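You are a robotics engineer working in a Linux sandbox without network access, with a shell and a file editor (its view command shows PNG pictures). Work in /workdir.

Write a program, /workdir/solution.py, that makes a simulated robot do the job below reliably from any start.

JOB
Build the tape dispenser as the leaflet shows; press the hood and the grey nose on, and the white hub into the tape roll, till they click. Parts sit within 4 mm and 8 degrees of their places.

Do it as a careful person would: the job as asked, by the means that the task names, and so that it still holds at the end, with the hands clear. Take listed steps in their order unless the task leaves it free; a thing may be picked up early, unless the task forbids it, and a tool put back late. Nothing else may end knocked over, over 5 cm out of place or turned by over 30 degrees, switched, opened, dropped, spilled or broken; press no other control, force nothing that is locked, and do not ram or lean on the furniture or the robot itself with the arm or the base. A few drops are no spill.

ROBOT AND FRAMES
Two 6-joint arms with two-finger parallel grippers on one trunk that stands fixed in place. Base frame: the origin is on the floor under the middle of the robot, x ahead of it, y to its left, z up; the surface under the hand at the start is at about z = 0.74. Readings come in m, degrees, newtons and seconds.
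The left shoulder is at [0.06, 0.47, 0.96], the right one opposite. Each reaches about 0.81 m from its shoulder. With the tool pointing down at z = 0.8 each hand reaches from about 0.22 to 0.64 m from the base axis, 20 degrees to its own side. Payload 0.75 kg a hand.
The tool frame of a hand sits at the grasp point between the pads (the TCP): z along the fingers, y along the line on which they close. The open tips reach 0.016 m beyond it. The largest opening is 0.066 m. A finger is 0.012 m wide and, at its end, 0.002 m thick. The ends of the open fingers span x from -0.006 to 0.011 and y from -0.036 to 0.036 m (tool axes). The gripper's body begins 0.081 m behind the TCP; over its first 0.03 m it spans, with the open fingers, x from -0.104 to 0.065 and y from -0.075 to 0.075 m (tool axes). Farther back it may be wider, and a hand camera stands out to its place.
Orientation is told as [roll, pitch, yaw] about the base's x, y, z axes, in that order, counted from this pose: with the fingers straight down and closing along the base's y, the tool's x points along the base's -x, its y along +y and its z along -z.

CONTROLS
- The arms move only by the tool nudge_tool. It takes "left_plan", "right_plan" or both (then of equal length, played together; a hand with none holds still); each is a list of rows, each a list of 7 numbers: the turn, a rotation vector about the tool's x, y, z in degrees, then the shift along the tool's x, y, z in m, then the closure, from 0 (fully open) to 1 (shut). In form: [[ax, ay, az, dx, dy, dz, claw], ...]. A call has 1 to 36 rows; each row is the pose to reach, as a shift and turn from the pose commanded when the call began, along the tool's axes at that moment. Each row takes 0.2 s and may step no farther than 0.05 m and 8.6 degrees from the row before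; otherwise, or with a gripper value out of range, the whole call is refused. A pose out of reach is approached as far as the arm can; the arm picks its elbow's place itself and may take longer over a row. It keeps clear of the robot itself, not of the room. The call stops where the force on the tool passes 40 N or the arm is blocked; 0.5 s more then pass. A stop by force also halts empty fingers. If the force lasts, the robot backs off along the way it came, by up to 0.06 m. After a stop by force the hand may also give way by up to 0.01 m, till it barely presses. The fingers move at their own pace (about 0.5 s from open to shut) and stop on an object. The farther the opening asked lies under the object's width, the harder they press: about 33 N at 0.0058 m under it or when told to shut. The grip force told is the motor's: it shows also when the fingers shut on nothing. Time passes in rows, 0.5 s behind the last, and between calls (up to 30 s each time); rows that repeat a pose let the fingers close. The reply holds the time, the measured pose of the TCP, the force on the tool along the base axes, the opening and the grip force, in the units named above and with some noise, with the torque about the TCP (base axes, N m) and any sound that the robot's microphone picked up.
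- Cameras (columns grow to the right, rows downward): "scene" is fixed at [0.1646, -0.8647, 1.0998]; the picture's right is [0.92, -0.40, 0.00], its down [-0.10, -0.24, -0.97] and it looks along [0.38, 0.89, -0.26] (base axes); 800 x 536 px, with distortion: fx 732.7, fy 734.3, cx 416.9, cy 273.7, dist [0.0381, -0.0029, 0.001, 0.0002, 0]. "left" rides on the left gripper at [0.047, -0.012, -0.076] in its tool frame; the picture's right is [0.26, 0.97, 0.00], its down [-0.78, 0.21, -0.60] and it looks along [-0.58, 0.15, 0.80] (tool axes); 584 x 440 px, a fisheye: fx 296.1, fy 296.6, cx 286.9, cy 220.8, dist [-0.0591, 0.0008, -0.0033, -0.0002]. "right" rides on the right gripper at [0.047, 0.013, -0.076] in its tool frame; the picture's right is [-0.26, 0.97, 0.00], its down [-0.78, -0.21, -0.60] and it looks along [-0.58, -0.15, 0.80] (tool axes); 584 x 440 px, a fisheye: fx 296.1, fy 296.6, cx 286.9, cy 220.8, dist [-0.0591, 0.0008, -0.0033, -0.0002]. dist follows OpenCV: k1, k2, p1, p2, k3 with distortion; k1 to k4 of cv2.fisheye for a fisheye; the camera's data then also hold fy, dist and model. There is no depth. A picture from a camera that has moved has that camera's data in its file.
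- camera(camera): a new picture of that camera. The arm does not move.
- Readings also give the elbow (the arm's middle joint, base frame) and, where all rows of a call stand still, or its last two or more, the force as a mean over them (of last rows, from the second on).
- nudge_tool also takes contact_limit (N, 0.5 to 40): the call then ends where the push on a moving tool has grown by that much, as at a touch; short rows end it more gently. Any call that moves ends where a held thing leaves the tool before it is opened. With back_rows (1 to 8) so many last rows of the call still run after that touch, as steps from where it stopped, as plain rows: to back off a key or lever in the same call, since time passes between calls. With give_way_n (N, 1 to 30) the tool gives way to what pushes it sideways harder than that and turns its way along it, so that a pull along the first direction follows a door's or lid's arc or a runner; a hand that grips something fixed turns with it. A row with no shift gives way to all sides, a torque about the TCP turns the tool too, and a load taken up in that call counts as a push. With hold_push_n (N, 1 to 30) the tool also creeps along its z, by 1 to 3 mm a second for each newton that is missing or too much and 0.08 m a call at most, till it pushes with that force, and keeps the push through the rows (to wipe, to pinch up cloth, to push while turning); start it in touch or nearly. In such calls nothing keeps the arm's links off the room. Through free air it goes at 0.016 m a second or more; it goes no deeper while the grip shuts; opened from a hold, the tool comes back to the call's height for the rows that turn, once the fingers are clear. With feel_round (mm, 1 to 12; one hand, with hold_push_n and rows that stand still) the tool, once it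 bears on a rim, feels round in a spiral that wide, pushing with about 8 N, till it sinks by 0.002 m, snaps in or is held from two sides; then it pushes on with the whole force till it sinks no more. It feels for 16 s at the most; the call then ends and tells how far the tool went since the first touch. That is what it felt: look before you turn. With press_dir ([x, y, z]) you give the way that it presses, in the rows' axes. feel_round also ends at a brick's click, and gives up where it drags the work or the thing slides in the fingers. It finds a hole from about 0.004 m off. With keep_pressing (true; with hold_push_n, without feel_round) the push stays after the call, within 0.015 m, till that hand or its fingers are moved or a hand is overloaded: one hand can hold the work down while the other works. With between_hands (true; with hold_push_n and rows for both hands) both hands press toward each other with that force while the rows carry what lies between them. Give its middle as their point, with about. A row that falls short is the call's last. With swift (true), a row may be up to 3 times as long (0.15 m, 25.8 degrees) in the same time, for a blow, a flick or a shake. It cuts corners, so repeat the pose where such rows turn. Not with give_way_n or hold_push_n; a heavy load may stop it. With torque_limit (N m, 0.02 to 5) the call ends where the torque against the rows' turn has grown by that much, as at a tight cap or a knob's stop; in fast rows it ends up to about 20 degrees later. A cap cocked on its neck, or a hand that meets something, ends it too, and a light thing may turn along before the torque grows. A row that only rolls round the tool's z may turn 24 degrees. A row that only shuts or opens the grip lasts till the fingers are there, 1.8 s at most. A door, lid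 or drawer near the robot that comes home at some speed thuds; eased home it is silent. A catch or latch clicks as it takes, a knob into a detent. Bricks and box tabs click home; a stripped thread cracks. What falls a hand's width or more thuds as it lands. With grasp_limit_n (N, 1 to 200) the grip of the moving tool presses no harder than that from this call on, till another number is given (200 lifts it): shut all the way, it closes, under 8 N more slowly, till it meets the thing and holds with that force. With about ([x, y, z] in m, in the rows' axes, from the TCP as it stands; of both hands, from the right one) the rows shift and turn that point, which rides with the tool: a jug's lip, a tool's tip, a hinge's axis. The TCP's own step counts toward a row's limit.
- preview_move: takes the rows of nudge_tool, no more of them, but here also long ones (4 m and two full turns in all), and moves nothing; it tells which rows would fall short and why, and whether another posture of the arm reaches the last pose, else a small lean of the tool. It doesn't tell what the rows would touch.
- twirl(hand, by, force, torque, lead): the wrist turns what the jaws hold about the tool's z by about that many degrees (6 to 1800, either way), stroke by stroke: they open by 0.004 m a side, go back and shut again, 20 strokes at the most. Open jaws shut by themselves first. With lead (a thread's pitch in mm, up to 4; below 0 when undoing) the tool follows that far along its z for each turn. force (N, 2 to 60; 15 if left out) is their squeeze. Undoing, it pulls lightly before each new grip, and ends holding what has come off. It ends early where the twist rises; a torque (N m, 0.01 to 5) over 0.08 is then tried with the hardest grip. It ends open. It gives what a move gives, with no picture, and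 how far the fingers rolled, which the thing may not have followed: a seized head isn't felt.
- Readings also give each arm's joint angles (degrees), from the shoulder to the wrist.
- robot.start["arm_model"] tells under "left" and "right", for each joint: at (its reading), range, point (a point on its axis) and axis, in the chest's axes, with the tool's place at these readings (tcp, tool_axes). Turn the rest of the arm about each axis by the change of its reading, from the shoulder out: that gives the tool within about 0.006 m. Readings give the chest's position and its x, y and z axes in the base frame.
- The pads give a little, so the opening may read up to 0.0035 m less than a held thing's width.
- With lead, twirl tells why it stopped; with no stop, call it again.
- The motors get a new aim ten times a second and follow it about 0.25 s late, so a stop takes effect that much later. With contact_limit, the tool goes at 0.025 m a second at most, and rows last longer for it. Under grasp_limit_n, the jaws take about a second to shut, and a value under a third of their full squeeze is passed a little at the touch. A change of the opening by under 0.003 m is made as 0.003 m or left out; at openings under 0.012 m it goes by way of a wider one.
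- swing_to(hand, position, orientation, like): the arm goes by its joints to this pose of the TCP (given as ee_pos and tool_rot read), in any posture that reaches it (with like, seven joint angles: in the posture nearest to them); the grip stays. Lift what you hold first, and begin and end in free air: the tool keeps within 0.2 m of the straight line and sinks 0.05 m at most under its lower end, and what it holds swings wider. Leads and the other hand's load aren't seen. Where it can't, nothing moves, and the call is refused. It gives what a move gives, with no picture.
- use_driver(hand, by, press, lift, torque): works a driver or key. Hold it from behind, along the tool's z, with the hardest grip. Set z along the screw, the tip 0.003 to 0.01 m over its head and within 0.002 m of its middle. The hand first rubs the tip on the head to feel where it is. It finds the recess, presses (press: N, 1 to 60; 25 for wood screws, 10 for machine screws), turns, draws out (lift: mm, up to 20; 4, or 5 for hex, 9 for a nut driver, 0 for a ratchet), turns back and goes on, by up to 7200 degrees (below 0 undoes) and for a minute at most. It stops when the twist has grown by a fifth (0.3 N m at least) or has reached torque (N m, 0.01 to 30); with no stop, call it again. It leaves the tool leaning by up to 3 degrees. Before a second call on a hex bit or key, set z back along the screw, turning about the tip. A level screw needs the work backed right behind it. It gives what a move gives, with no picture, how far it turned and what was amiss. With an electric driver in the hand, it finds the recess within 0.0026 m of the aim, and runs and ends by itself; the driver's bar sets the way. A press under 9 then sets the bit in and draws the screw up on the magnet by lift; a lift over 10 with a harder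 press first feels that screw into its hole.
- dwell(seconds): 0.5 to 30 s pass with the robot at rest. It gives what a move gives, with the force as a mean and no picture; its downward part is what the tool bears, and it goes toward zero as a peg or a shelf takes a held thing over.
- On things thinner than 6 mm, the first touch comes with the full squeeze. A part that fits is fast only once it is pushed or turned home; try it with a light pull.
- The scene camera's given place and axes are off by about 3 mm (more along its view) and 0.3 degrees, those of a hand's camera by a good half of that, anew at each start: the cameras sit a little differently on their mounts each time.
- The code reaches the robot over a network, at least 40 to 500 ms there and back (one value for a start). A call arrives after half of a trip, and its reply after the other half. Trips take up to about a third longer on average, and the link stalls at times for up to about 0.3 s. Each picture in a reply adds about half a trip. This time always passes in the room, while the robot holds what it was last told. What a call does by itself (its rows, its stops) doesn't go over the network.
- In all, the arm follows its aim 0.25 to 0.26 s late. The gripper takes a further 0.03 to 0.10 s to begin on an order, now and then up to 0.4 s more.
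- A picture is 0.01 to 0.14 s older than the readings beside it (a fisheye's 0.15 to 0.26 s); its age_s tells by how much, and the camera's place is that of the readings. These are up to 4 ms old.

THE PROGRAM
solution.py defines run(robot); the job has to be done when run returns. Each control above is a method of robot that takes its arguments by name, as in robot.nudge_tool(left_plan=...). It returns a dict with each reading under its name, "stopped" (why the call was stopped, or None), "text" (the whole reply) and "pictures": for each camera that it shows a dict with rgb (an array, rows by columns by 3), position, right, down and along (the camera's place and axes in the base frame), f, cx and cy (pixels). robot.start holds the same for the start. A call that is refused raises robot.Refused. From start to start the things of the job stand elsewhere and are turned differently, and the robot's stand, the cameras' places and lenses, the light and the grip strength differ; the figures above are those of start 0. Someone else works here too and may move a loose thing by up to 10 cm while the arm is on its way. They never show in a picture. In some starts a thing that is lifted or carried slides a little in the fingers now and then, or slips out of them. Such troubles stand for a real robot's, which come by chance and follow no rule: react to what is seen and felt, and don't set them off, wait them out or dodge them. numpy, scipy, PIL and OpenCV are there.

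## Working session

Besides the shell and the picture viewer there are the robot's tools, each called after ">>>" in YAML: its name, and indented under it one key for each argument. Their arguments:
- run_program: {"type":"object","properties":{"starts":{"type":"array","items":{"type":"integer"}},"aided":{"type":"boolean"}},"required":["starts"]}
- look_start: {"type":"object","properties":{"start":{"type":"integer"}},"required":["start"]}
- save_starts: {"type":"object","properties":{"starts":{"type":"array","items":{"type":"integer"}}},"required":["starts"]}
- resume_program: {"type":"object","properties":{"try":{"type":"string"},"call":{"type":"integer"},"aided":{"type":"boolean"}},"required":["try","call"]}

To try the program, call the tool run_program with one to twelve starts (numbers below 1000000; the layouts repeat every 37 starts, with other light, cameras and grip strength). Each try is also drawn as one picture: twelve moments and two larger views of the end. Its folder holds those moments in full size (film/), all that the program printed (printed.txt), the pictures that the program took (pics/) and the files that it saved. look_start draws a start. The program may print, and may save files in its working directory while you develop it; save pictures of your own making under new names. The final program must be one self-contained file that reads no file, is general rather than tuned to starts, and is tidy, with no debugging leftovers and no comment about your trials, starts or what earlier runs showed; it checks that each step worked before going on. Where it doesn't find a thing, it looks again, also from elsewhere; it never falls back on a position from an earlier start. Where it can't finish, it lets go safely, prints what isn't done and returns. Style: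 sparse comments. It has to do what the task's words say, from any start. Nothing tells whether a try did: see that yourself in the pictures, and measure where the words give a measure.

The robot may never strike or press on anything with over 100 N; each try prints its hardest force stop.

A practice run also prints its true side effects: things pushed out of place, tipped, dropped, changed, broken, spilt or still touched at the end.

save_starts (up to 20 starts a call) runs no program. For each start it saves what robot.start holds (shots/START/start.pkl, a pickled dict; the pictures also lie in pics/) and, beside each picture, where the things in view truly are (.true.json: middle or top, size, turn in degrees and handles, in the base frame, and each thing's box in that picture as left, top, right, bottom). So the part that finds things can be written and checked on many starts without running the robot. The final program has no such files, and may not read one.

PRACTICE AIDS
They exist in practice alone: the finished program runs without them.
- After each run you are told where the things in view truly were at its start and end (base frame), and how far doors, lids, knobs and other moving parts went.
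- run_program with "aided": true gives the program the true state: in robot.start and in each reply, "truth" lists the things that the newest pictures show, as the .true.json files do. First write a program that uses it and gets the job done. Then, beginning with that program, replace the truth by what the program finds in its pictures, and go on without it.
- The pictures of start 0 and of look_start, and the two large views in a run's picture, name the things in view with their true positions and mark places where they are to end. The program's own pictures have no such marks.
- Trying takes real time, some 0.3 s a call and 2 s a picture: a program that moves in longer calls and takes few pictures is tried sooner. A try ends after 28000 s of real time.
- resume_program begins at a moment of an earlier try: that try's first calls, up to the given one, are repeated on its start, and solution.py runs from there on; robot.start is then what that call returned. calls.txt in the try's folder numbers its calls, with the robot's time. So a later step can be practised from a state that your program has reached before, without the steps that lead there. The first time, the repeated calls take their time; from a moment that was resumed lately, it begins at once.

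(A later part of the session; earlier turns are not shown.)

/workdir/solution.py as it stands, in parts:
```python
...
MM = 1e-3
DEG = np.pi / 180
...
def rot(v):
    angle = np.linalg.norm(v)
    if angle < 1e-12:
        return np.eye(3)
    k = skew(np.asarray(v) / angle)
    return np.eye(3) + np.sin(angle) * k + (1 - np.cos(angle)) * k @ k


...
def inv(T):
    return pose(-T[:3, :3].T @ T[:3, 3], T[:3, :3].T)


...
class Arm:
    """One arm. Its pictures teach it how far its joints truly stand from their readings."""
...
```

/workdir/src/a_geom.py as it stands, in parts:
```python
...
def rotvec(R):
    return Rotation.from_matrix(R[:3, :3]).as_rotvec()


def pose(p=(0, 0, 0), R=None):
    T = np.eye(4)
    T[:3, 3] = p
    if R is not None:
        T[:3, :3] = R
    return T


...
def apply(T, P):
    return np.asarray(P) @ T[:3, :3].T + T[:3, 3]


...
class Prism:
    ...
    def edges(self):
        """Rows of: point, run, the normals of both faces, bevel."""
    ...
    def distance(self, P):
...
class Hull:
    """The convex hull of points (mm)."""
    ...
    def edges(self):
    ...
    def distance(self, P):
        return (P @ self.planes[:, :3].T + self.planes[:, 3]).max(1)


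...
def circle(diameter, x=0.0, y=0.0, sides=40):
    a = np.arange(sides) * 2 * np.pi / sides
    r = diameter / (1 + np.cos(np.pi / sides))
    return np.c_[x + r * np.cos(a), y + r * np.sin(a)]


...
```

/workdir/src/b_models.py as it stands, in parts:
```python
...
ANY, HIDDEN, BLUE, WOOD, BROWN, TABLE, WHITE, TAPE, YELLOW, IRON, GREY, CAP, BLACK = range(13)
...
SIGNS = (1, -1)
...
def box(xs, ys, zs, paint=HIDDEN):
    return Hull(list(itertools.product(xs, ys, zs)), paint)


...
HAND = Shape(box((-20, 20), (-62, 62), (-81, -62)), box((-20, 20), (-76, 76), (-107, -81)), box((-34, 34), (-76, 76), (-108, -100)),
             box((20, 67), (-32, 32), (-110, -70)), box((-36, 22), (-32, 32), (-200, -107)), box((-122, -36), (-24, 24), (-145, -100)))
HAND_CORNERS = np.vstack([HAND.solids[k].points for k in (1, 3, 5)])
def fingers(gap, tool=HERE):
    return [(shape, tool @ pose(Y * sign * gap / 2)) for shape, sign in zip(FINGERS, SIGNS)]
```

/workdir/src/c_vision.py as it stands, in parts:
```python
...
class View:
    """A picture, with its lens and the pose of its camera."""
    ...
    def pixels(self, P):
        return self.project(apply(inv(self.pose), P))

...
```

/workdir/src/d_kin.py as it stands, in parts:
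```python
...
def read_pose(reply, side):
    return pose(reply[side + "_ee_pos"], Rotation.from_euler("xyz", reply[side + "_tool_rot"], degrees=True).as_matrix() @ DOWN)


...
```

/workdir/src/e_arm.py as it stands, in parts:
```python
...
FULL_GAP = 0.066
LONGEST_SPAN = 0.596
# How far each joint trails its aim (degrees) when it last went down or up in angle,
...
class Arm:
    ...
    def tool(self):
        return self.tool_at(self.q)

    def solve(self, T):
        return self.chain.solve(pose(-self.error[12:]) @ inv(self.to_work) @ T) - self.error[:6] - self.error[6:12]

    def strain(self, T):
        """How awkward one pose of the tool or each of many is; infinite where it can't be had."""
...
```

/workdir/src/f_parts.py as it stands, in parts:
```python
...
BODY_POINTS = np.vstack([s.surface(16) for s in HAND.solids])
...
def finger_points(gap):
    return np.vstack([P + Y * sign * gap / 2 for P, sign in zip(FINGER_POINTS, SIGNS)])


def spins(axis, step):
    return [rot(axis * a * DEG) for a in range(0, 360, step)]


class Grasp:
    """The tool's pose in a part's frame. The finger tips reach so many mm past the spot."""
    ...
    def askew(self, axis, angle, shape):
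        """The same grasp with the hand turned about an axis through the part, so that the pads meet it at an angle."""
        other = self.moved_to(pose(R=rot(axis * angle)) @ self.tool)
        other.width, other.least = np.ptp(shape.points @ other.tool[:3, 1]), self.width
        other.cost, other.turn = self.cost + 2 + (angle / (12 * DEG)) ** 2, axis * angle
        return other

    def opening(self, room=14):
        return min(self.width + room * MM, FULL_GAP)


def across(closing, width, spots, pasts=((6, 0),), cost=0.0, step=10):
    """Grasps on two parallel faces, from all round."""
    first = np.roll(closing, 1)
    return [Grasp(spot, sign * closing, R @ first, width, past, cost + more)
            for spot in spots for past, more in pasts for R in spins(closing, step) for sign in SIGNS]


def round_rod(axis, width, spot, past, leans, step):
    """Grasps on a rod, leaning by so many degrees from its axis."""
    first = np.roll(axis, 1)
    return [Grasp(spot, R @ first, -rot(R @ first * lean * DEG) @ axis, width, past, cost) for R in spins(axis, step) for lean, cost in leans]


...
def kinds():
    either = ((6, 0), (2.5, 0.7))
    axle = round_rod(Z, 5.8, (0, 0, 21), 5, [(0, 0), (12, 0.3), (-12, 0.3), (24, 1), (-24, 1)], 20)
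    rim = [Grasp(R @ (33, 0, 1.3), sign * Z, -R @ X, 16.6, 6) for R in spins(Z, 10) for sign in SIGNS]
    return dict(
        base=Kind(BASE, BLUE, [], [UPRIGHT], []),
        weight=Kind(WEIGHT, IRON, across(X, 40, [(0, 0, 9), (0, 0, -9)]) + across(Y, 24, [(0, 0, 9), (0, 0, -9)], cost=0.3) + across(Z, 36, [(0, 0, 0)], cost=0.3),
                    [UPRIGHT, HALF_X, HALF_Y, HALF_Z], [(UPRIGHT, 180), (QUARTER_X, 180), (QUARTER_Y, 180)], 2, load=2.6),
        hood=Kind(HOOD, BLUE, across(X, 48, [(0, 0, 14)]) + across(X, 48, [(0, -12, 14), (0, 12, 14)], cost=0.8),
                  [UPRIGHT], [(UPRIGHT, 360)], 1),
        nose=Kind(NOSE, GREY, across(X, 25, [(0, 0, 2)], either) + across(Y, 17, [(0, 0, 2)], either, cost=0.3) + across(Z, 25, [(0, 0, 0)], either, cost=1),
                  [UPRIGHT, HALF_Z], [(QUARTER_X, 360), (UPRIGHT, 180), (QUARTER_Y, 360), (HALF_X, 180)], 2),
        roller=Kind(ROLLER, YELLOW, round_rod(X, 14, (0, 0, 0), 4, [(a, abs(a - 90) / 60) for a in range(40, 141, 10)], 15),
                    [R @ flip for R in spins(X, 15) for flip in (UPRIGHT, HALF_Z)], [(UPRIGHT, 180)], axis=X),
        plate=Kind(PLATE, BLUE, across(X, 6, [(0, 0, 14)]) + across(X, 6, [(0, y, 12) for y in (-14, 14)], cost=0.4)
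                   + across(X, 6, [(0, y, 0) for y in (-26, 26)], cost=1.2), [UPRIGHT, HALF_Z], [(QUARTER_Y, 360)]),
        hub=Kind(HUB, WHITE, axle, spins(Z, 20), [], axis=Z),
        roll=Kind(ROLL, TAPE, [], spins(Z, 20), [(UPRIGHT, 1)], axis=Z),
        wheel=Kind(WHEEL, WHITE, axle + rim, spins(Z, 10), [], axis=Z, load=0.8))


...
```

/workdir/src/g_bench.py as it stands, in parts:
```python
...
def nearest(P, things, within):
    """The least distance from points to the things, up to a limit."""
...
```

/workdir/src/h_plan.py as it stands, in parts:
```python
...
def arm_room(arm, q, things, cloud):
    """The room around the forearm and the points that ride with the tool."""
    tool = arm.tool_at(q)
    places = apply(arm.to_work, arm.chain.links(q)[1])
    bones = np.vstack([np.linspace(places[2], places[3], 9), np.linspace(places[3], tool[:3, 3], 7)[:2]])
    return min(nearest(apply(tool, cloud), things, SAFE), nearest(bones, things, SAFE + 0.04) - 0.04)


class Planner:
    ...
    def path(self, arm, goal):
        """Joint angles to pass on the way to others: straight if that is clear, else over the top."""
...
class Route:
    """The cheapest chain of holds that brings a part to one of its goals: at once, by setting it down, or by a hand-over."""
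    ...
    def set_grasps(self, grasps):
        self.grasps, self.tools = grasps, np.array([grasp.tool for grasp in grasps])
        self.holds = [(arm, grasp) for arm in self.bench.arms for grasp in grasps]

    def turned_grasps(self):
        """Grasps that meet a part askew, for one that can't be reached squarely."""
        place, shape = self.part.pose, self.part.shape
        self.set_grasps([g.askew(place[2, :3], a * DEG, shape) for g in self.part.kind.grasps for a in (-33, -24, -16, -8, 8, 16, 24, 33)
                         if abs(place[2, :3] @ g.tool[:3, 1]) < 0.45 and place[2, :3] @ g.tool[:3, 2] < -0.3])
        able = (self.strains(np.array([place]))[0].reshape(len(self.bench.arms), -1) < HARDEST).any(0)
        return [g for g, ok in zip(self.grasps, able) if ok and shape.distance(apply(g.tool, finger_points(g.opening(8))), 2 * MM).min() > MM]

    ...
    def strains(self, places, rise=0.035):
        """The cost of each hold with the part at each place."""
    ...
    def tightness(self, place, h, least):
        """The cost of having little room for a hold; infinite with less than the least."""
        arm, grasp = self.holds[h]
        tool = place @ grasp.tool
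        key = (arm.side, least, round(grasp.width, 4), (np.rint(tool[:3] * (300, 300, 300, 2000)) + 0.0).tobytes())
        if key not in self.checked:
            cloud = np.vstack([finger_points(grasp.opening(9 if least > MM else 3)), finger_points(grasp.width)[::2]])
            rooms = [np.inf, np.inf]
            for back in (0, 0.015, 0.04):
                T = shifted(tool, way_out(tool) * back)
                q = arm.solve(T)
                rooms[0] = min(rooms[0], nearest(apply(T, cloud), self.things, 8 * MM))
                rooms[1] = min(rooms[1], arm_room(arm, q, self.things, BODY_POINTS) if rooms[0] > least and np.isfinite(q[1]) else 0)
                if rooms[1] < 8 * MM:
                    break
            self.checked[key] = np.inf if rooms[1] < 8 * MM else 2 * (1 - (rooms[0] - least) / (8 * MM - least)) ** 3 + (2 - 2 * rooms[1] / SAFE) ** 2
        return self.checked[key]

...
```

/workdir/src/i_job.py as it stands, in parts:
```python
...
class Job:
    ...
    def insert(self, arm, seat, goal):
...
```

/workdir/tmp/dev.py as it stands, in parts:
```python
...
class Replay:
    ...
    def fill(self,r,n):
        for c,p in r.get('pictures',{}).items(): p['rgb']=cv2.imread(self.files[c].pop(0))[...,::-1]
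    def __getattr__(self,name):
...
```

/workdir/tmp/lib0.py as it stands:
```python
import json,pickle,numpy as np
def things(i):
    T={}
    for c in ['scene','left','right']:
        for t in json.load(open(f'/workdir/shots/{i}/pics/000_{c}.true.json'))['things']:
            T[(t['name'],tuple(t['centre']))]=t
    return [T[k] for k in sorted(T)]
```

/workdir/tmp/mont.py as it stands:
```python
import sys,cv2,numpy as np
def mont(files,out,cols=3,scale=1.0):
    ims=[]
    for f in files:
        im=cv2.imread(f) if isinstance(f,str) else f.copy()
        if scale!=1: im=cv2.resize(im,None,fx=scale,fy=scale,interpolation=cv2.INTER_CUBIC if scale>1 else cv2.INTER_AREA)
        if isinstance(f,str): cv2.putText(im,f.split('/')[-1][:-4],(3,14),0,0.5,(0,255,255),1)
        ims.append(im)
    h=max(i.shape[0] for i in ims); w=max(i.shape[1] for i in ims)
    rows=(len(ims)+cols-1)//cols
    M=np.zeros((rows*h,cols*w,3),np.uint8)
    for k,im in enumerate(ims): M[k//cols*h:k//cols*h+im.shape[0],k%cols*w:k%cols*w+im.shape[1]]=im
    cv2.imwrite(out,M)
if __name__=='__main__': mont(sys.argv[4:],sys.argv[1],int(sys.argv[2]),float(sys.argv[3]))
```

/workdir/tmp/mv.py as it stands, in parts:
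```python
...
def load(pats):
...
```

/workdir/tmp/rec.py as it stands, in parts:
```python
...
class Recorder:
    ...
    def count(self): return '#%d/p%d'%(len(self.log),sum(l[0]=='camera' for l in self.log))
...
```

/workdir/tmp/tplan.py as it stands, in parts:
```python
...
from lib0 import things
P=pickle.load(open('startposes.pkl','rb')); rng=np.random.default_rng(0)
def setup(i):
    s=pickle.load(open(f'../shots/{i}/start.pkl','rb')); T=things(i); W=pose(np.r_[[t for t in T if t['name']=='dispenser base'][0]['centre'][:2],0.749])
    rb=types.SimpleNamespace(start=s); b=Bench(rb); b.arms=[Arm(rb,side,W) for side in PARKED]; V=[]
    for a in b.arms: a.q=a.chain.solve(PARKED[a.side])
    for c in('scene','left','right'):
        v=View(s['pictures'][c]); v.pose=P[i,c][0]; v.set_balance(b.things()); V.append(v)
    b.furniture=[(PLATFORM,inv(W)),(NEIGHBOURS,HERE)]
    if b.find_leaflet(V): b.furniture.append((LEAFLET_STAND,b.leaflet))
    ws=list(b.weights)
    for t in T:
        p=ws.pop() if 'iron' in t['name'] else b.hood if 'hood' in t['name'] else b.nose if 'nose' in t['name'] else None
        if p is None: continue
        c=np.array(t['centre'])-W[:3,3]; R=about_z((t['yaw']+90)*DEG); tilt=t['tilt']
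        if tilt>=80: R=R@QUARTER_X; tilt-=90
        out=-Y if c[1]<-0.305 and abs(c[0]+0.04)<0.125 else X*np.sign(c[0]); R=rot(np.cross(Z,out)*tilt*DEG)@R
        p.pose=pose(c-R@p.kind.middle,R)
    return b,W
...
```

```bash
cd /workdir/tmp && cat > t7.py <<'EOF'
from dev import *
from lib0 import things
P=pickle.load(open('startposes.pkl','rb'))
ims=[]
for i in map(int,sys.argv[1:]):
    s=pickle.load(open(f'../shots/{i}/start.pkl','rb')); T=things(i); W=pose(np.r_[[t for t in T if t['name']=='dispenser base'][0]['centre'][:2],0.749])
    v=View(s['pictures']['scene']); v.pose=P[i,'scene'][0]
    a=Arm(types.SimpleNamespace(start=s),'right',W); tool=P[i,'right'][0]@inv(a.mount)
    sc=3; im=cv2.resize((255*(v.rgb[...,::-1]/255.)**0.55).astype(np.uint8),None,fx=sc,fy=sc,interpolation=cv2.INTER_CUBIC)
    for sh,TT in [(HAND,tool),*fingers(0.066,tool)]:
        for so in sh.solids:
            so.with_edges=True; E=so.edges(); uv=v.pixels(apply(TT,E[::2,:3]))
            for p in uv: cv2.circle(im,tuple(int(t) for t in (p+0.5)*sc),1,(0,255,255),-1)
    c=v.pixels(apply(tool,np.array([-0.02,0,-0.07])))*sc
    print(i,c/sc,v.size)
    M=np.float32([[1,0,400-c[0]],[0,1,330-c[1]]]); ims.append(cv2.warpAffine(im,M,(800,700)))
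cv2.imwrite('o.png',np.hstack(ims))
EOF
python3 - <<'EOF'
import pickle,numpy as np,sys
sys.path.insert(0,'/workdir/tmp')
from dev import *
for i in range(40):
    s=pickle.load(open(f'/workdir/shots/{i}/start.pkl','rb')); v=View(s['pictures']['scene'])
    print(i,v.told[:3,3],[ (v.pixels(apply(read_pose(s,side),np.array([0,0,-0.12])))).round() for side in('left','right')],s['right_tool_rot'])
EOF
```

```text
0 [ 0.16 -0.86  1.1 ] [array([182.,   9.]), array([335.,  44.])] [-0.5, 0.5, 0.0]
1 [ 0.37 -0.77  1.12] [array([359.,  41.]), array([358.,  59.])] [-0.6, 0.4, 0.1]
2 [0.03 0.98 1.11] [array([457., 118.]), array([547.,  85.])] [-0.7, 0.4, 0.0]
3 [ 0.12 -0.78  1.18] [array([332.,  60.]), array([352.,  60.])] [-0.5, 0.5, 0.1]
4 [-0.13  1.07  1.29] [array([354., 150.]), array([457., 146.])] [-0.4, 0.2, 0.1]
5 [ 0.12 -0.77  1.12] [array([252., -21.]), array([377.,  40.])] [-0.5, 0.5, 0.1]
6 [ 0.15 -0.76  1.06] [array([344.,  35.]), array([367.,  48.])] [-0.7, 0.4, 0.0]
7 [-0.31  0.33  1.22] [array([73., 43.]), array([483.,  41.])] [-0.7, 0.3, 0.1]
8 [0.24 0.81 1.17] [array([505.,   1.]), array([551.,  23.])] [-0.8, 0.4, 0.1]
9 [ 0.11 -0.81  1.09] [array([227.,  64.]), array([304.,  41.])] [-0.6, 0.5, 0.0]
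10 [-0.17  0.51  1.22] [array([173.,  83.]), array([447.,  47.])] [-0.7, 0.4, 0.1]
11 [0.41 0.82 1.05] [array([521., -22.]), array([502., 100.])] [-0.6, 0.5, 0.2]
12 [ 0.13 -0.73  1.22] [array([242., -10.]), array([343.,  67.])] [-0.7, 0.5, 0.1]
13 [-0.    1.14  1.37] [array([273., 178.]), array([434., 124.])] [-0.6, 0.4, 0.1]
14 [0.18 0.76 1.24] [array([417., -34.]), array([468.,  36.])] [-0.6, 0.6, 0.2]
15 [ 0.14 -0.82  1.06] [array([314.,  41.]), array([436.,  70.])] [-0.5, 0.4, 0.1]
16 [0.16 1.14 1.1 ] [array([447.,  99.]), array([530., 106.])] [-0.6, 0.3, 0.1]
17 [ 0.21 -0.72  1.16] [array([416.,  36.]), array([436.,  27.])] [-0.6, 0.6, 0.2]
18 [ 0.3  -0.75  1.11] [array([337.,  35.]), array([255., -42.])] [-0.6, 0.4, 0.0]
19 [0.18 0.73 1.24] [array([467.,  34.]), array([577., -44.])] [-0.7, 0.3, 0.1]
20 [ 0.12 -0.78  1.13] [array([235.,  73.]), array([294.,  24.])] [-0.5, 0.3, 0.1]
21 [-0.23 -0.51  1.21] [array([233.,  54.]), array([471.,  67.])] [-0.6, 0.5, 0.1]
22 [ 0.15 -0.81  1.15] [array([350.,  37.]), array([325., -15.])] [-0.6, 0.3, 0.0]
23 [ 0.28 -0.72  1.23] [array([402.,  58.]), array([394.,  92.])] [-0.7, 0.5, 0.1]
24 [0.07 0.71 1.12] [array([413.,  25.]), array([567.,  23.])] [-0.6, 0.5, 0.1]
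25 [ 0.18 -0.81  1.14] [array([338.,  39.]), array([366.,  16.])] [-0.5, 0.5, 0.1]
26 [ 0.28 -0.79  1.05] [array([246.,  41.]), array([289.,  21.])] [-0.6, 0.6, 0.1]
27 [0.   1.04 1.31] [array([433.,  95.]), array([514., 111.])] [-0.5, 0.4, 0.1]
28 [0.12 0.68 1.12] [array([391., -89.]), array([480.,  29.])] [-0.6, 0.5, 0.1]
29 [ 0.33 -0.88  1.06] [array([400.,  60.]), array([322.,   5.])] [-0.6, 0.4, 0.2]
30 [0.07 0.67 1.22] [array([439., -46.]), array([534., -35.])] [-0.6, 0.4, 0.0]
31 [-0.35 -0.34  1.15] [array([266.,  62.]), array([516., 122.])] [-0.7, 0.6, 0.0]
32 [ 0.19 -0.71  1.11] [array([339.,  45.]), array([365.,  18.])] [-0.7, 0.5, 0.0]
33 [ 0.09 -0.83  1.17] [array([326.,  67.]), array([343.,  78.])] [-0.7, 0.4, 0.1]
34 [ 0.3  -0.89  1.09] [array([311.,  49.]), array([322.,   9.])] [-0.5, 0.4, 0.1]
35 [ 0.1  -0.84  1.12] [array([265., -23.]), array([361.,  61.])] [-0.7, 0.5, 0.0]
36 [ 0.24 -0.89  1.07] [array([287.,  -4.]), array([325.,  35.])] [-0.6, 0.4, 0.1]
37 [ 0.05 -0.78  1.2 ] [array([238.,  74.]), array([266.,  13.])] [-0.5, 0.4, 0.0]
38 [ 0.38 -0.78  1.07] [array([430.,  54.]), array([367.,  82.])] [-0.7, 0.4, 0.1]
39 [0.29 0.65 1.23] [array([640., -18.]), array([584., -27.])] [-0.6, 0.4, 0.1]
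```

```bash
cd /workdir/tmp && python3 t7.py 23 38
```

```text
23 [415.99 148.12] [800 536]
38 [384.45 123.26] [800 536]
```

View /workdir/tmp/o.png

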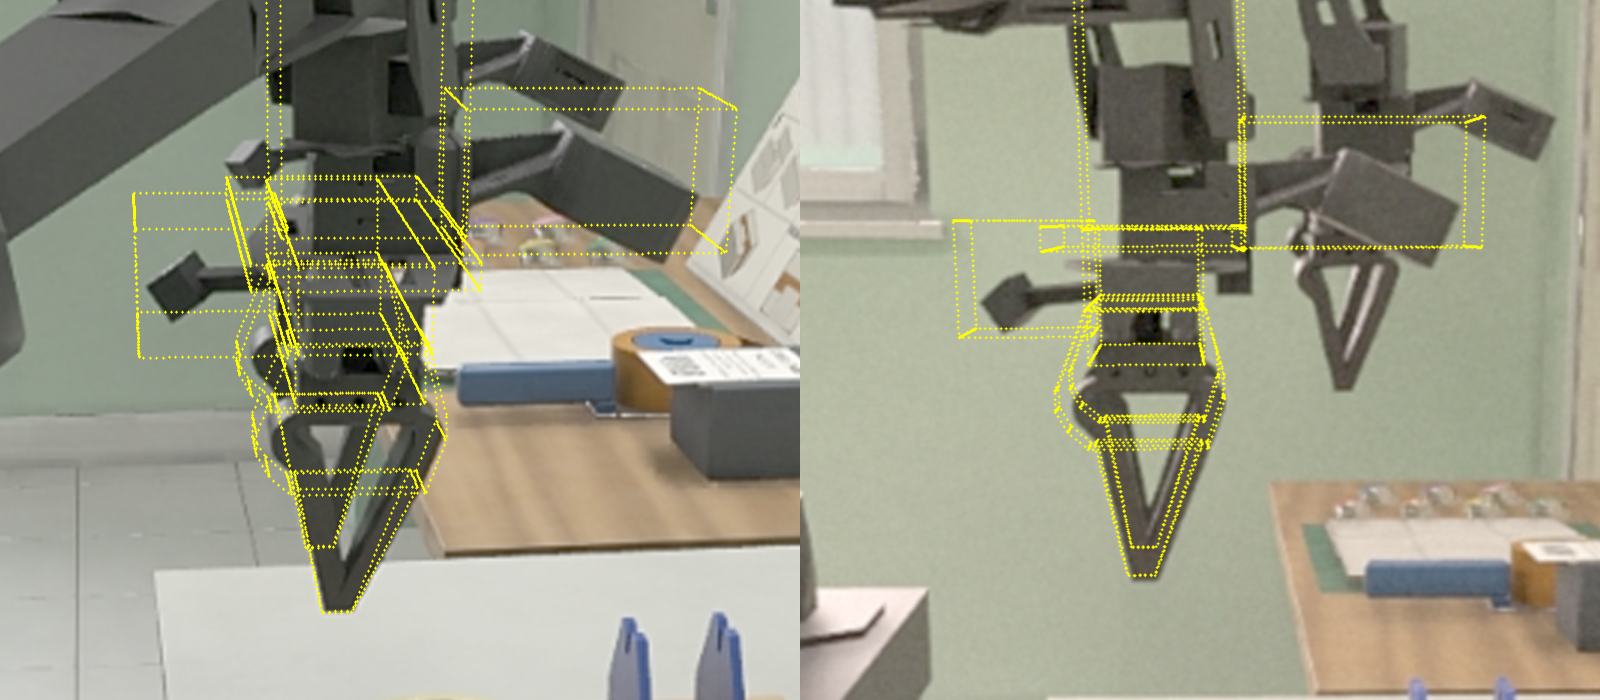

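```bash
cd /workdir && python3 - <<'EOF'
import re
def sub(f,a,b,n=1):
    s=open(f).read(); assert s.count(a)>=1,(f,a); open(f,'w').write(s.replace(a,b) if n==0 else s.replace(a,b,n))
sub('src/b_models.py','''             box((20, 67), (-32, 32), (-110, -70)), box((-36, 22), (-32, 32), (-200, -107)), box((-122, -36), (-24, 24), (-145, -100)))''',
'''             Hull([(x, y, z) for x, z in ((20, -79), (54, -69), (65, -80), (56, -93), (20, -91)) for y in (-24, 24)], HIDDEN),
             box((-36, 22), (-32, 32), (-200, -107)),
             Hull([(x, y, z) for x, z in ((-36, -106), (-104, -93), (-119, -114), (-76, -138), (-36, -127)) for y in (-24, 24)], HIDDEN))''')
sub('src/e_arm.py','LONGEST_SPAN = 0.596','LONGEST_SPAN = 0.6')
sub('src/f_parts.py','''def round_rod(''','''def by_corners(size, inset, cost):
    """Shallow grasps on a block, with the finger tips only so far inside its nearest edges."""
    return [Grasp(-np.clip(2.5 * approach, -1, 1) * (np.array(size) / 2 - inset), sign * closing, approach, closing @ size, 0, cost)
            for closing in (X, Y, Z) for approach in (R @ rot(closing * 5 * DEG) @ np.roll(closing, 1) for R in spins(closing, 10)) for sign in SIGNS]


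def round_rod(''')
sub('src/f_parts.py','''across(Y, 24, [(0, 0, 9), (0, 0, -9)], cost=0.3) + across(Z, 36, [(0, 0, 0)], cost=0.3),''','''across(Y, 24, [(0, 0, 9), (0, 0, -9)], cost=0.3)
                    + across(Z, 36, [(0, 0, 0)], cost=0.3) + by_corners((40, 24, 36), 9, 1.5),''')
sub('src/h_plan.py','''                if rooms[1] < 8 * MM:
                    break
            self.checked[key] = np.inf if rooms[1] < 8 * MM''','''                if rooms[1] < 6 * MM:
                    break
            self.checked[key] = np.inf if rooms[1] < 6 * MM''')
EOF
cd tmp; cat > both.sh <<'EOF'
#!/bin/bash
# both.sh script mode starts...: splits the starts over two processes
s=$1; m=$2; shift 2; a=(); b=(); i=0
for x in "$@"; do if (( i % 2 )); then b+=($x); else a+=($x); fi; i=$((i+1)); done
python3 $s $m ${a[@]} > a1.txt 2>&1 & python3 $s $m ${b[@]} > a2.txt 2>&1; wait; sort -s -n a1.txt a2.txt
EOF
chmod +x both.sh; ./both.sh tplan.py a 0 1 6 16 18 23 24 26 28 29 32 36
```

```text
0 [ 0.55 -0.07] | we inf  | we 1.0 R40:20>20s | ho 2.6 R48:20>20s | no 3.8 R25:40>50s 1s
1 [0.5  0.08] | we 10.1 L43s8:50>50b,L40:30>30s | we 9.7 R24:45>60b,R40:40>40s | ho 5.9 R48:0>0b,R48:40>40s | no 7.0 R25:20>70s 6s
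6 [0.5  0.03] | we 15.4 R46s16:41>49b,R40:30>30s | we 3.4 R40:30>30s | ho 4.6 R48:30>20s | no 6.8 R25:0>0b,R25:30>60s 5s
16 [0.55 0.03] | we inf  | we inf  | ho 4.4 R48:40>40s | no 8.5 R25:20>20b,R25:30>60s 5s
18 [0.55 0.03] | we 6.4 R40:45>45s | we 14.8 R24:45>45b,R40:45>45s | ho 5.8 R48:40>40s | no 6.1 R25:30>60s 4s
23 [0.55 0.08] | we 18.6 R38s24:55>55b,L24:30>30s | we 13.5 L24:30>30b,L40:45>45s | ho 11.1 R48:18>10b,L48:40>40s | no 11.2 R25:10>10b,R25:30>60s 4s
24 [ 0.55 -0.02] | we 8.8 L40:40>40b,R24:30>30s | we 9.2 R24:50>50b,R40:40>40s | ho 2.0 R48:40>40s | no 4.0 R25:40>50s 3s
26 [ 0.55 -0.02] | we 13.1 L34s16:45>45b,R24:30>30s | we 14.9 R36s16:45>60b,R40:30>30s | ho 2.9 R48:30>30s | no inf  5s
28 [ 0.45 -0.07] | we 12.6 L36:35>35b,R40:45>45s | we 0.6 R40:20>20s | ho 0.8 R48:10>10s | no 7.2 R25:0>0b,R25:30>60s 5s
29 [0.55 0.03] | we 8.3 R40:40>50s | we 14.3 R24:45>45b,R40:45>45s | ho 4.4 R48:40>40s | no 4.7 R25:40>50s 3s
32 [0.5  0.08] | we 4.6 R40:45>45s | we 3.2 L40:40>40s | ho 2.9 R48:29>40s | no 3.9 R25:40>50s 2s
36 [ 0.55 -0.02] | we 15.5 L46s24:45>45b,R24:30>30s | we 7.9 R40:51>60s | ho 1.7 R48:28>40s | no 8.0 R25:0>0b,R25:30>60s 5s
```

```bash
cd /workdir/tmp && cat > why.py <<'EOF'
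from tplan import *
names={id(v):k for k,v in list(globals().items()) if isinstance(v,Shape)}
def why(b,p,askew,n=14):
    r=Route.__new__(Route); r.bench,r.part=b,p; r.checked={}; r.things=b.things(p)+b.furniture
    r.set_grasps(p.kind.grasps+(r.turned_grasps() if askew else []))
    C=r.strains(np.array([p.pose]))[0]; out=[]
    for h in np.flatnonzero(np.isfinite(C)):
        arm,g=r.holds[h]; tool=p.pose@g.tool; q=arm.solve(tool)
        cloud=np.vstack([finger_points(g.opening(9)),finger_points(g.width)[::2]])
        fr=min((nearest(apply(tool,cloud),[t],0.02),names.get(id(t[0]))) for t in r.things); br=min((arm_room(arm,q,[t],BODY_POINTS),names.get(id(t[0]))) for t in r.things)
        span=(arm.chain.upper+arm.chain.fore)*np.cos((q[2]-arm.chain.crook)/2)
        out.append((-min(fr[0]-0.0025,br[0]-0.006),f"{arm.side} w{g.width*1e3:.0f} sk{0 if g.turn is None else np.degrees(np.linalg.norm(g.turn)):.0f} tilt{np.degrees(np.arccos(-tool[2,2])):.0f} cam{'below' if tool[2,0]<0 else 'above'} strain {C[h]:.1f} own {g.cost:.1f} span {span:.3f} q4 {np.degrees(q[4]):.0f} finger {fr[0]*1e3:.1f} {fr[1]} body {br[0]*1e3:.1f} {br[1]}"))
    print(p.name,p.middle*1e3,len(out))
    for _,l in sorted(out)[:n]: print('  ',l)
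if __name__=='__main__':
    b,W=setup(int(sys.argv[1])); print('leaflet',b.leaflet[:3,3]*1e3,np.degrees(rotvec(b.leaflet)))
    for k in sys.argv[2:]: why(b,dict(w0=b.weights[0],w1=b.weights[1],n=b.nose,h=b.hood,r=b.roller)[k],k[0]=='w',8)
EOF
python3 why.py 0 w0; python3 why.py 16 w0 w1;  python3 why.py 26 n
```

```text
leaflet [166.23 -71.6   -8.52] [ 0.15 -0.4   9.92]
weight [94. 56. 18.] 0
leaflet [183.41 -66.17  -8.56] [ 0.08 -0.24 -6.08]
weight [133.  92.   3.] 11
   left w40 sk0 tilt45 cambelow strain 4.3 own 1.5 span 0.559 q4 18 finger 8.1 BOARD body 14.6 PLATE
   left w48 sk16 tilt45 cambelow strain 4.2 own 5.3 span 0.559 q4 19 finger 4.6 BOARD body 8.7 PLATE
   left w51 sk24 tilt45 cambelow strain 3.8 own 7.5 span 0.566 q4 26 finger 3.0 BOARD body 9.4 PLATE
   left w45 sk8 tilt45 cambelow strain 3.9 own 3.9 span 0.564 q4 24 finger 9.7 BOARD body 2.9 PLATE
   left w45 sk8 tilt45 camabove strain 3.7 own 3.9 span 0.559 q4 23 finger 8.0 BOARD body -0.3 PLATE
   left w45 sk8 tilt50 cambelow strain 4.8 own 2.4 span 0.558 q4 19 finger 4.3 TABLE_TOP body -2.7 BASE
   left w51 sk24 tilt50 cambelow strain 4.7 own 6.0 span 0.560 q4 21 finger -1.0 BOARD body -2.8 PLATE
   left w48 sk16 tilt55 cambelow strain 3.7 own 5.3 span 0.555 q4 26 finger 9.1 BOARD body -6.6 BASE
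weight [114. -65.  14.] 0
leaflet [186.69 -10.74  -8.47] [ 0.17 -0.35  8.9 ]
nose [-209.  178.   -1.] 79
   left w25 sk0 tilt0 camabove strain 0.0 own 0.7 span 0.421 q4 44 finger 5.5 TABLE_TOP body 20.0 BASE
   left w25 sk0 tilt0 camabove strain 0.0 own 1.7 span 0.423 q4 44 finger 5.5 TABLE_TOP body 20.0 BASE
   left w25 sk0 tilt0 cambelow strain 0.0 own 0.7 span 0.416 q4 43 finger 5.5 TABLE_TOP body 20.0 BASE
   left w25 sk0 tilt0 cambelow strain 0.0 own 1.7 span 0.416 q4 43 finger 5.5 TABLE_TOP body 20.0 BASE
   left w25 sk0 tilt10 camabove strain 0.0 own 0.7 span 0.444 q4 53 finger 4.7 TABLE_TOP body 20.0 BASE
   left w25 sk0 tilt10 camabove strain 0.1 own 0.7 span 0.396 q4 36 finger 4.7 TABLE_TOP body 13.8 PLATFORM
   left w25 sk0 tilt10 camabove strain 0.0 own 1.7 span 0.454 q4 56 finger 4.7 TABLE_TOP body 20.0 BASE
   left w25 sk0 tilt10 cambelow strain 0.0 own 0.7 span 0.439 q4 53 finger 4.7 TABLE_TOP body 20.0 BASE
```

```bash
cd /workdir/tmp && cat > t8.py <<'EOF'
from tplan import *
b,W=setup(0); p=b.weights[0]; print(p.pose)
a=b.arms[1]; c=a.chain; print(c.upper,c.fore,c.hand,np.degrees(c.crook),c.shoulder,np.degrees(c.low),np.degrees(c.high))
place=p.pose
G=[g.askew(place[2, :3], s * DEG, p.shape) for g in p.kind.grasps for s in (-33, -24, -16, -8, 8, 16, 24, 33) if abs(place[2, :3] @ g.tool[:3, 1]) < 0.45 and place[2, :3] @ g.tool[:3, 2] < -0.3]
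T=place@np.array([g.tool for g in G]); q=a.solve(T); span=(c.upper+c.fore)*np.cos((q[:,2]-c.crook)/2)
for k in np.argsort(np.nan_to_num(span,nan=9))[:400:14]: print(np.degrees(q[k]),'%.3f'%span[k],'tilt %.0f'%np.degrees(np.arccos(-T[k,2,2])),'skew %.0f'%np.degrees(np.linalg.norm(G[k].turn)),G[k].least,'low %.0f'%(1e3*((T[k,2,:3]@HAND_CORNERS.T).min()+T[k,2,3])),a.strain(T[k]))
EOF
python3 t8.py
```

```text
[[-1.    0.03  0.    0.09]
 [-0.03 -1.    0.    0.06]
 [ 0.    0.    1.    0.02]
 [ 0.    0.    0.    1.  ]]
0.3058504536534154 0.299980866056487 0.19971714998967918 11.23864357178219 [ 0.06 -0.47  0.96] [-175. -104.    2. -175. -105. -175.] [175.  70. 178. 175. 126. 175.]
[  39.15   62.68   64.51 -162.62   12.69  -15.22] 0.542 tilt 65 skew 33 0.024 low -30 inf
[  42.22   68.03   55.39 -128.86   19.69  136.24] 0.561 tilt 70 skew 24 0.024 low 1 inf
[ 41.88  69.67  50.12 -85.14  13.75 -86.9 ] 0.571 tilt 60 skew 24 0.024 low -36 inf
[ 31.45  67.83  46.09  58.75  26.31 107.43] 0.578 tilt 55 skew 33 0.04 low 1 inf
[ 31.57  72.8   41.86  71.48  24.88 -84.28] 0.584 tilt 60 skew 33 0.04 low 1 inf
[ 47.17  77.77  38.24 -92.12  34.62 107.11] 0.589 tilt 70 skew 8 0.024 low -17 inf
[ 32.29  74.99  32.55  40.25  32.2  126.46] 0.595 tilt 50 skew 33 0.04 low -8 inf
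[  38.67   76.32   21.13   -3.48   42.66 -174.63] 0.604 tilt 40 skew 33 0.024 low 37 inf
[51.75   nan   nan   nan   nan   nan] nan tilt 65 skew 8 0.024 low -30 inf
[23.89   nan   nan   nan   nan   nan] nan tilt 60 skew 33 0.04 low -18 inf
[24.87   nan   nan   nan   nan   nan] nan tilt 70 skew 8 0.04 low 1 inf
[40.67   nan   nan   nan   nan   nan] nan tilt 20 skew 24 0.04 low 87 inf
[40.47   nan   nan   nan   nan   nan] nan tilt 10 skew 33 0.04 low 96 inf
[46.93   nan   nan   nan   nan   nan] nan tilt 40 skew 16 0.04 low 56 inf
[43.12   nan   nan   nan   nan   nan] nan tilt 30 skew 8 0.04 low 71 inf
[43.71   nan   nan   nan   nan   nan] nan tilt 60 skew 24 0.04 low 19 inf
[51.73   nan   nan   nan   nan   nan] nan tilt 60 skew 33 0.04 low -18 inf
[48.9  nan  nan  nan  nan  nan] nan tilt 50 skew 16 0.04 low 10 inf
[23. nan nan nan nan nan] nan tilt 70 skew 33 0.04 low -17 inf
[50.98   nan   nan   nan   nan   nan] nan tilt 70 skew 16 0.04 low -46 inf
[25.78   nan   nan   nan   nan   nan] nan tilt 50 skew 16 0.04 low 20 inf
[24.2  nan  nan  nan  nan  nan] nan tilt 60 skew 33 0.04 low 1 inf
[30.31   nan   nan   nan   nan   nan] nan tilt 30 skew 16 0.04 low 53 inf
[29.68   nan   nan   nan   nan   nan] nan tilt 40 skew 8 0.04 low 38 inf
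[36.68   nan   nan   nan   nan   nan] nan tilt 10 skew 24 0.04 low 78 inf
[32.12   nan   nan   nan   nan   nan] nan tilt 20 skew 33 0.04 low 69 inf
[40.3  nan  nan  nan  nan  nan] nan tilt 10 skew 16 0.04 low 78 inf
[37.75   nan   nan   nan   nan   nan] nan tilt 0 skew 8 0.04 low 88 inf
[41.48   nan   nan   nan   nan   nan] nan tilt 30 skew 24 0.04 low 53 inf
```

```bash
cd /workdir/tmp && cat >> t8.py <<'EOF'
print()
low=(T[:,2,:3]@HAND_CORNERS.T).min(-1)+T[:,2,3]
for k in np.flatnonzero((span<0.603)&(low>0.0)): print(np.degrees(q[k]),'%.3f'%span[k],'tilt %.0f'%np.degrees(np.arccos(-T[k,2,2])),'skew %.0f'%np.degrees(np.linalg.norm(G[k].turn)),G[k].least,'low %.0f'%(1e3*low[k]),'%.1f'%a.strain(T[k]),'cam',T[k,2,0]<0,'clear %.1f'%(1e3*p.shape.distance(apply(G[k].tool, finger_points(G[k].opening(8))), 2 * MM).min()),G[k].cost)
EOF
python3 t8.py | tail -n +36 | head -60
```

```text
[  30.81   70.86   49.22  105.01   27.36 -117.19] 0.573 tilt 70 skew 33 0.04 low 1 inf cam True clear 2.0 9.5625
[  28.26   76.23   37.71   88.15   36.95 -103.57] 0.590 tilt 70 skew 24 0.04 low 1 inf cam True clear 2.0 6.0
[ 31.57  70.15  43.68  69.79  25.16 -82.42] 0.582 tilt 60 skew 33 0.04 low 19 inf cam True clear 2.0 9.5625
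[ 29.25  76.31  30.84  62.8   37.55 -78.91] 0.597 tilt 60 skew 24 0.04 low 19 inf cam True clear 2.0 6.0
[ 32.52  73.92  29.9   36.57  34.97 -49.05] 0.598 tilt 50 skew 33 0.04 low 38 inf cam True clear 2.0 9.5625
[ 32.29  72.36  34.37  39.44  32.82 127.42] 0.594 tilt 50 skew 33 0.04 low 10 inf cam False clear 2.0 9.5625
[ 31.57  72.8   41.86  71.48  24.88 -84.28] 0.584 tilt 60 skew 33 0.04 low 1 inf cam True clear 2.0 9.5625
[ 29.25  79.53  27.78  62.99  37.47 -79.15] 0.600 tilt 60 skew 24 0.04 low 1 inf cam True clear 2.0 6.0
[ 32.52  76.64  27.87  37.17  34.42 -49.77] 0.599 tilt 50 skew 33 0.04 low 20 inf cam True clear 2.0 9.5625
[  43.42   71.79   35.56  -38.91   31.57 -128.49] 0.592 tilt 50 skew 16 0.024 low 10 inf cam False clear 2.0 4.0777777777777775
[  41.33   68.74   41.86  -30.64   23.41 -141.48] 0.584 tilt 50 skew 24 0.024 low 10 inf cam False clear 2.0 6.3
[  38.83   67.33   44.77   -9.43   18.19 -168.57] 0.580 tilt 50 skew 33 0.024 low 10 inf cam False clear 2.0 9.8625
[ 43.2   73.24  31.29 -36.04  33.67  48.02] 0.597 tilt 50 skew 16 0.024 low 38 inf cam True clear 2.0 4.0777777777777775
[ 41.19  69.82  38.33 -27.8   25.49  35.35] 0.589 tilt 50 skew 24 0.024 low 38 inf cam True clear 2.0 6.3
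[38.79 68.3  41.45 -8.31 20.51 10.23] 0.585 tilt 50 skew 33 0.024 low 38 inf cam True clear 2.0 9.8625
[ 46.22  74.43  34.74 -64.61  34.51  80.18] 0.593 tilt 60 skew 8 0.024 low 19 inf cam True clear 2.0 2.7444444444444445
[ 44.11  69.69  44.64 -70.48  23.85  82.58] 0.580 tilt 60 skew 16 0.024 low 19 inf cam True clear 2.0 4.0777777777777775
[ 41.76  67.13  50.07 -74.81  14.11  82.39] 0.571 tilt 60 skew 24 0.024 low 19 inf cam True clear 2.0 6.3
[ 38.94  65.89  52.7  -66.71   3.71  68.64] 0.567 tilt 60 skew 33 0.024 low 19 inf cam True clear 2.0 9.8625
[ 47.17  74.68  41.02 -91.66  34.61 106.55] 0.585 tilt 70 skew 8 0.024 low 1 inf cam True clear 2.0 2.7444444444444445
[  44.84   70.43   50.14 -107.28   26.38  118.96] 0.571 tilt 70 skew 16 0.024 low 1 inf cam True clear 2.0 4.0777777777777775
[  42.22   68.03   55.39 -128.86   19.69  136.24] 0.561 tilt 70 skew 24 0.024 low 1 inf cam True clear 2.0 6.3
[  39.05   66.85   57.99 -165.38   15.26  167.27] 0.556 tilt 70 skew 33 0.024 low 1 inf cam True clear 2.0 9.8625
[ 43.2   75.89  29.41 -36.73  33.05  48.85] 0.598 tilt 50 skew 16 0.024 low 20 inf cam True clear 2.0 4.0777777777777775
[ 41.19  72.24  36.94 -28.86  24.57  36.52] 0.591 tilt 50 skew 24 0.024 low 20 inf cam True clear 2.0 6.3
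[38.79 70.67 40.2  -8.77 19.4  10.72] 0.587 tilt 50 skew 33 0.024 low 20 inf cam True clear 2.0 9.8625
[ 46.22  77.39  32.23 -65.21  34.31  80.9 ] 0.596 tilt 60 skew 8 0.024 low 1 inf cam True clear 2.0 2.7444444444444445
[ 44.11  72.32  42.88 -72.34  23.58  84.62] 0.583 tilt 60 skew 16 0.024 low 1 inf cam True clear 2.0 4.0777777777777775
[ 41.76  69.67  48.53 -78.73  13.88  86.43] 0.574 tilt 60 skew 24 0.024 low 1 inf cam True clear 2.0 6.3
[ 38.94  68.4   51.25 -83.17   3.43  85.13] 0.569 tilt 60 skew 33 0.024 low 1 inf cam True clear 2.0 9.8625
[  30.76   67.77   51.63   93.17   25.44 -106.3 ] 0.569 tilt 65 skew 33 0.04 low 13 inf cam True clear 2.0 11.0625
[ 28.19  72.82  40.88  79.54  36.16 -96.53] 0.586 tilt 65 skew 24 0.04 low 13 inf cam True clear 2.0 7.5
[ 31.67  68.25  43.78  55.47  27.16 -68.8 ] 0.582 tilt 55 skew 33 0.04 low 32 inf cam True clear 2.0 11.0625
[ 29.39  74.33  31.21  53.29  39.62 -70.55] 0.597 tilt 55 skew 24 0.04 low 32 inf cam True clear 2.0 7.5
[ 31.45  67.83  46.09  58.75  26.31 107.43] 0.578 tilt 55 skew 33 0.04 low 1 inf cam False clear 2.0 11.0625
[ 29.1   73.5   34.29  55.67  38.53 106.29] 0.594 tilt 55 skew 24 0.04 low 1 inf cam False clear 2.0 7.5
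[ 32.75  74.72  24.85  27.85  42.01 -40.66] 0.602 tilt 45 skew 33 0.04 low 52 inf cam True clear 2.0 11.0625
[ 32.5   72.12  31.32  30.26  38.76 136.12] 0.597 tilt 45 skew 33 0.04 low 28 inf cam False clear 2.0 11.0625
[  38.67   74.14   22.4    -2.81   48.55 -175.14] 0.603 tilt 35 skew 33 0.024 low 54 inf cam False clear 2.0 11.0625
[  45.49   74.08   27.31  -35.31   45.24 -126.74] 0.600 tilt 45 skew 8 0.024 low 28 inf cam False clear 2.0 3.9444444444444446
[  43.55   68.34   39.04  -32.2    34.91 -134.01] 0.588 tilt 45 skew 16 0.024 low 28 inf cam False clear 2.0 5.277777777777778
[  41.41   65.52   44.84  -23.81   27.74 -147.64] 0.580 tilt 45 skew 24 0.024 low 28 inf cam False clear 2.0 7.5
[  38.85   64.18   47.59   -6.85   23.44 -170.99] 0.576 tilt 45 skew 33 0.024 low 28 inf cam False clear 2.0 11.0625
[ 43.3   69.87  34.74 -30.02  37.16  43.21] 0.593 tilt 45 skew 16 0.024 low 52 inf cam True clear 2.0 5.277777777777778
[ 41.26  66.75  41.1  -21.86  29.99  30.07] 0.585 tilt 45 skew 24 0.024 low 52 inf cam True clear 2.0 7.5
[38.81 65.33 44.03 -6.19 25.84  8.27] 0.581 tilt 45 skew 33 0.024 low 52 inf cam True clear 2.0 11.0625
[  46.84   69.5    42.59  -59.88   34.6  -101.92] 0.583 tilt 55 skew 8 0.024 low 1 inf cam False clear 2.0 3.9444444444444446
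[  44.58   65.41   51.17  -63.19   24.25 -102.98] 0.569 tilt 55 skew 16 0.024 low 1 inf cam False clear 2.0 5.277777777777778
[  42.06   63.04   56.18  -62.84   14.75 -108.58] 0.560 tilt 55 skew 24 0.024 low 1 inf cam False clear 2.0 7.5
[  39.01   61.87   58.67  -36.08    5.59 -141.75] 0.555 tilt 55 skew 33 0.024 low 1 inf cam False clear 2.0 11.0625
[ 46.56  69.92  40.31 -57.52  35.34  75.07] 0.586 tilt 55 skew 8 0.024 low 32 inf cam True clear 2.0 3.9444444444444446
[ 44.37  65.68  49.14 -59.71  24.92  73.09] 0.573 tilt 55 skew 16 0.024 low 32 inf cam True clear 2.0 5.277777777777778
[ 41.92  63.26  54.23 -57.12  15.52  65.43] 0.564 tilt 55 skew 24 0.024 low 32 inf cam True clear 2.0 7.5
[ 38.98  62.07  56.74 -27.58   7.05  29.69] 0.559 tilt 55 skew 33 0.024 low 32 inf cam True clear 2.0 11.0625
[ 47.73  69.51  47.9  -85.34  33.81 102.51] 0.575 tilt 65 skew 8 0.024 low 13 inf cam True clear 2.0 3.9444444444444446
[ 45.26  65.68  56.14 -98.99  24.85 112.17] 0.560 tilt 65 skew 16 0.024 low 13 inf cam True clear 2.0 5.277777777777778
[  42.48   63.41   61.09 -119.23   17.14  127.49] 0.549 tilt 65 skew 24 0.024 low 13 6.9 cam True clear 2.0 7.5
[  39.12   62.28   63.58 -160.79   11.42  162.89] 0.544 tilt 65 skew 33 0.024 low 13 inf cam True clear 2.0 11.0625
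```

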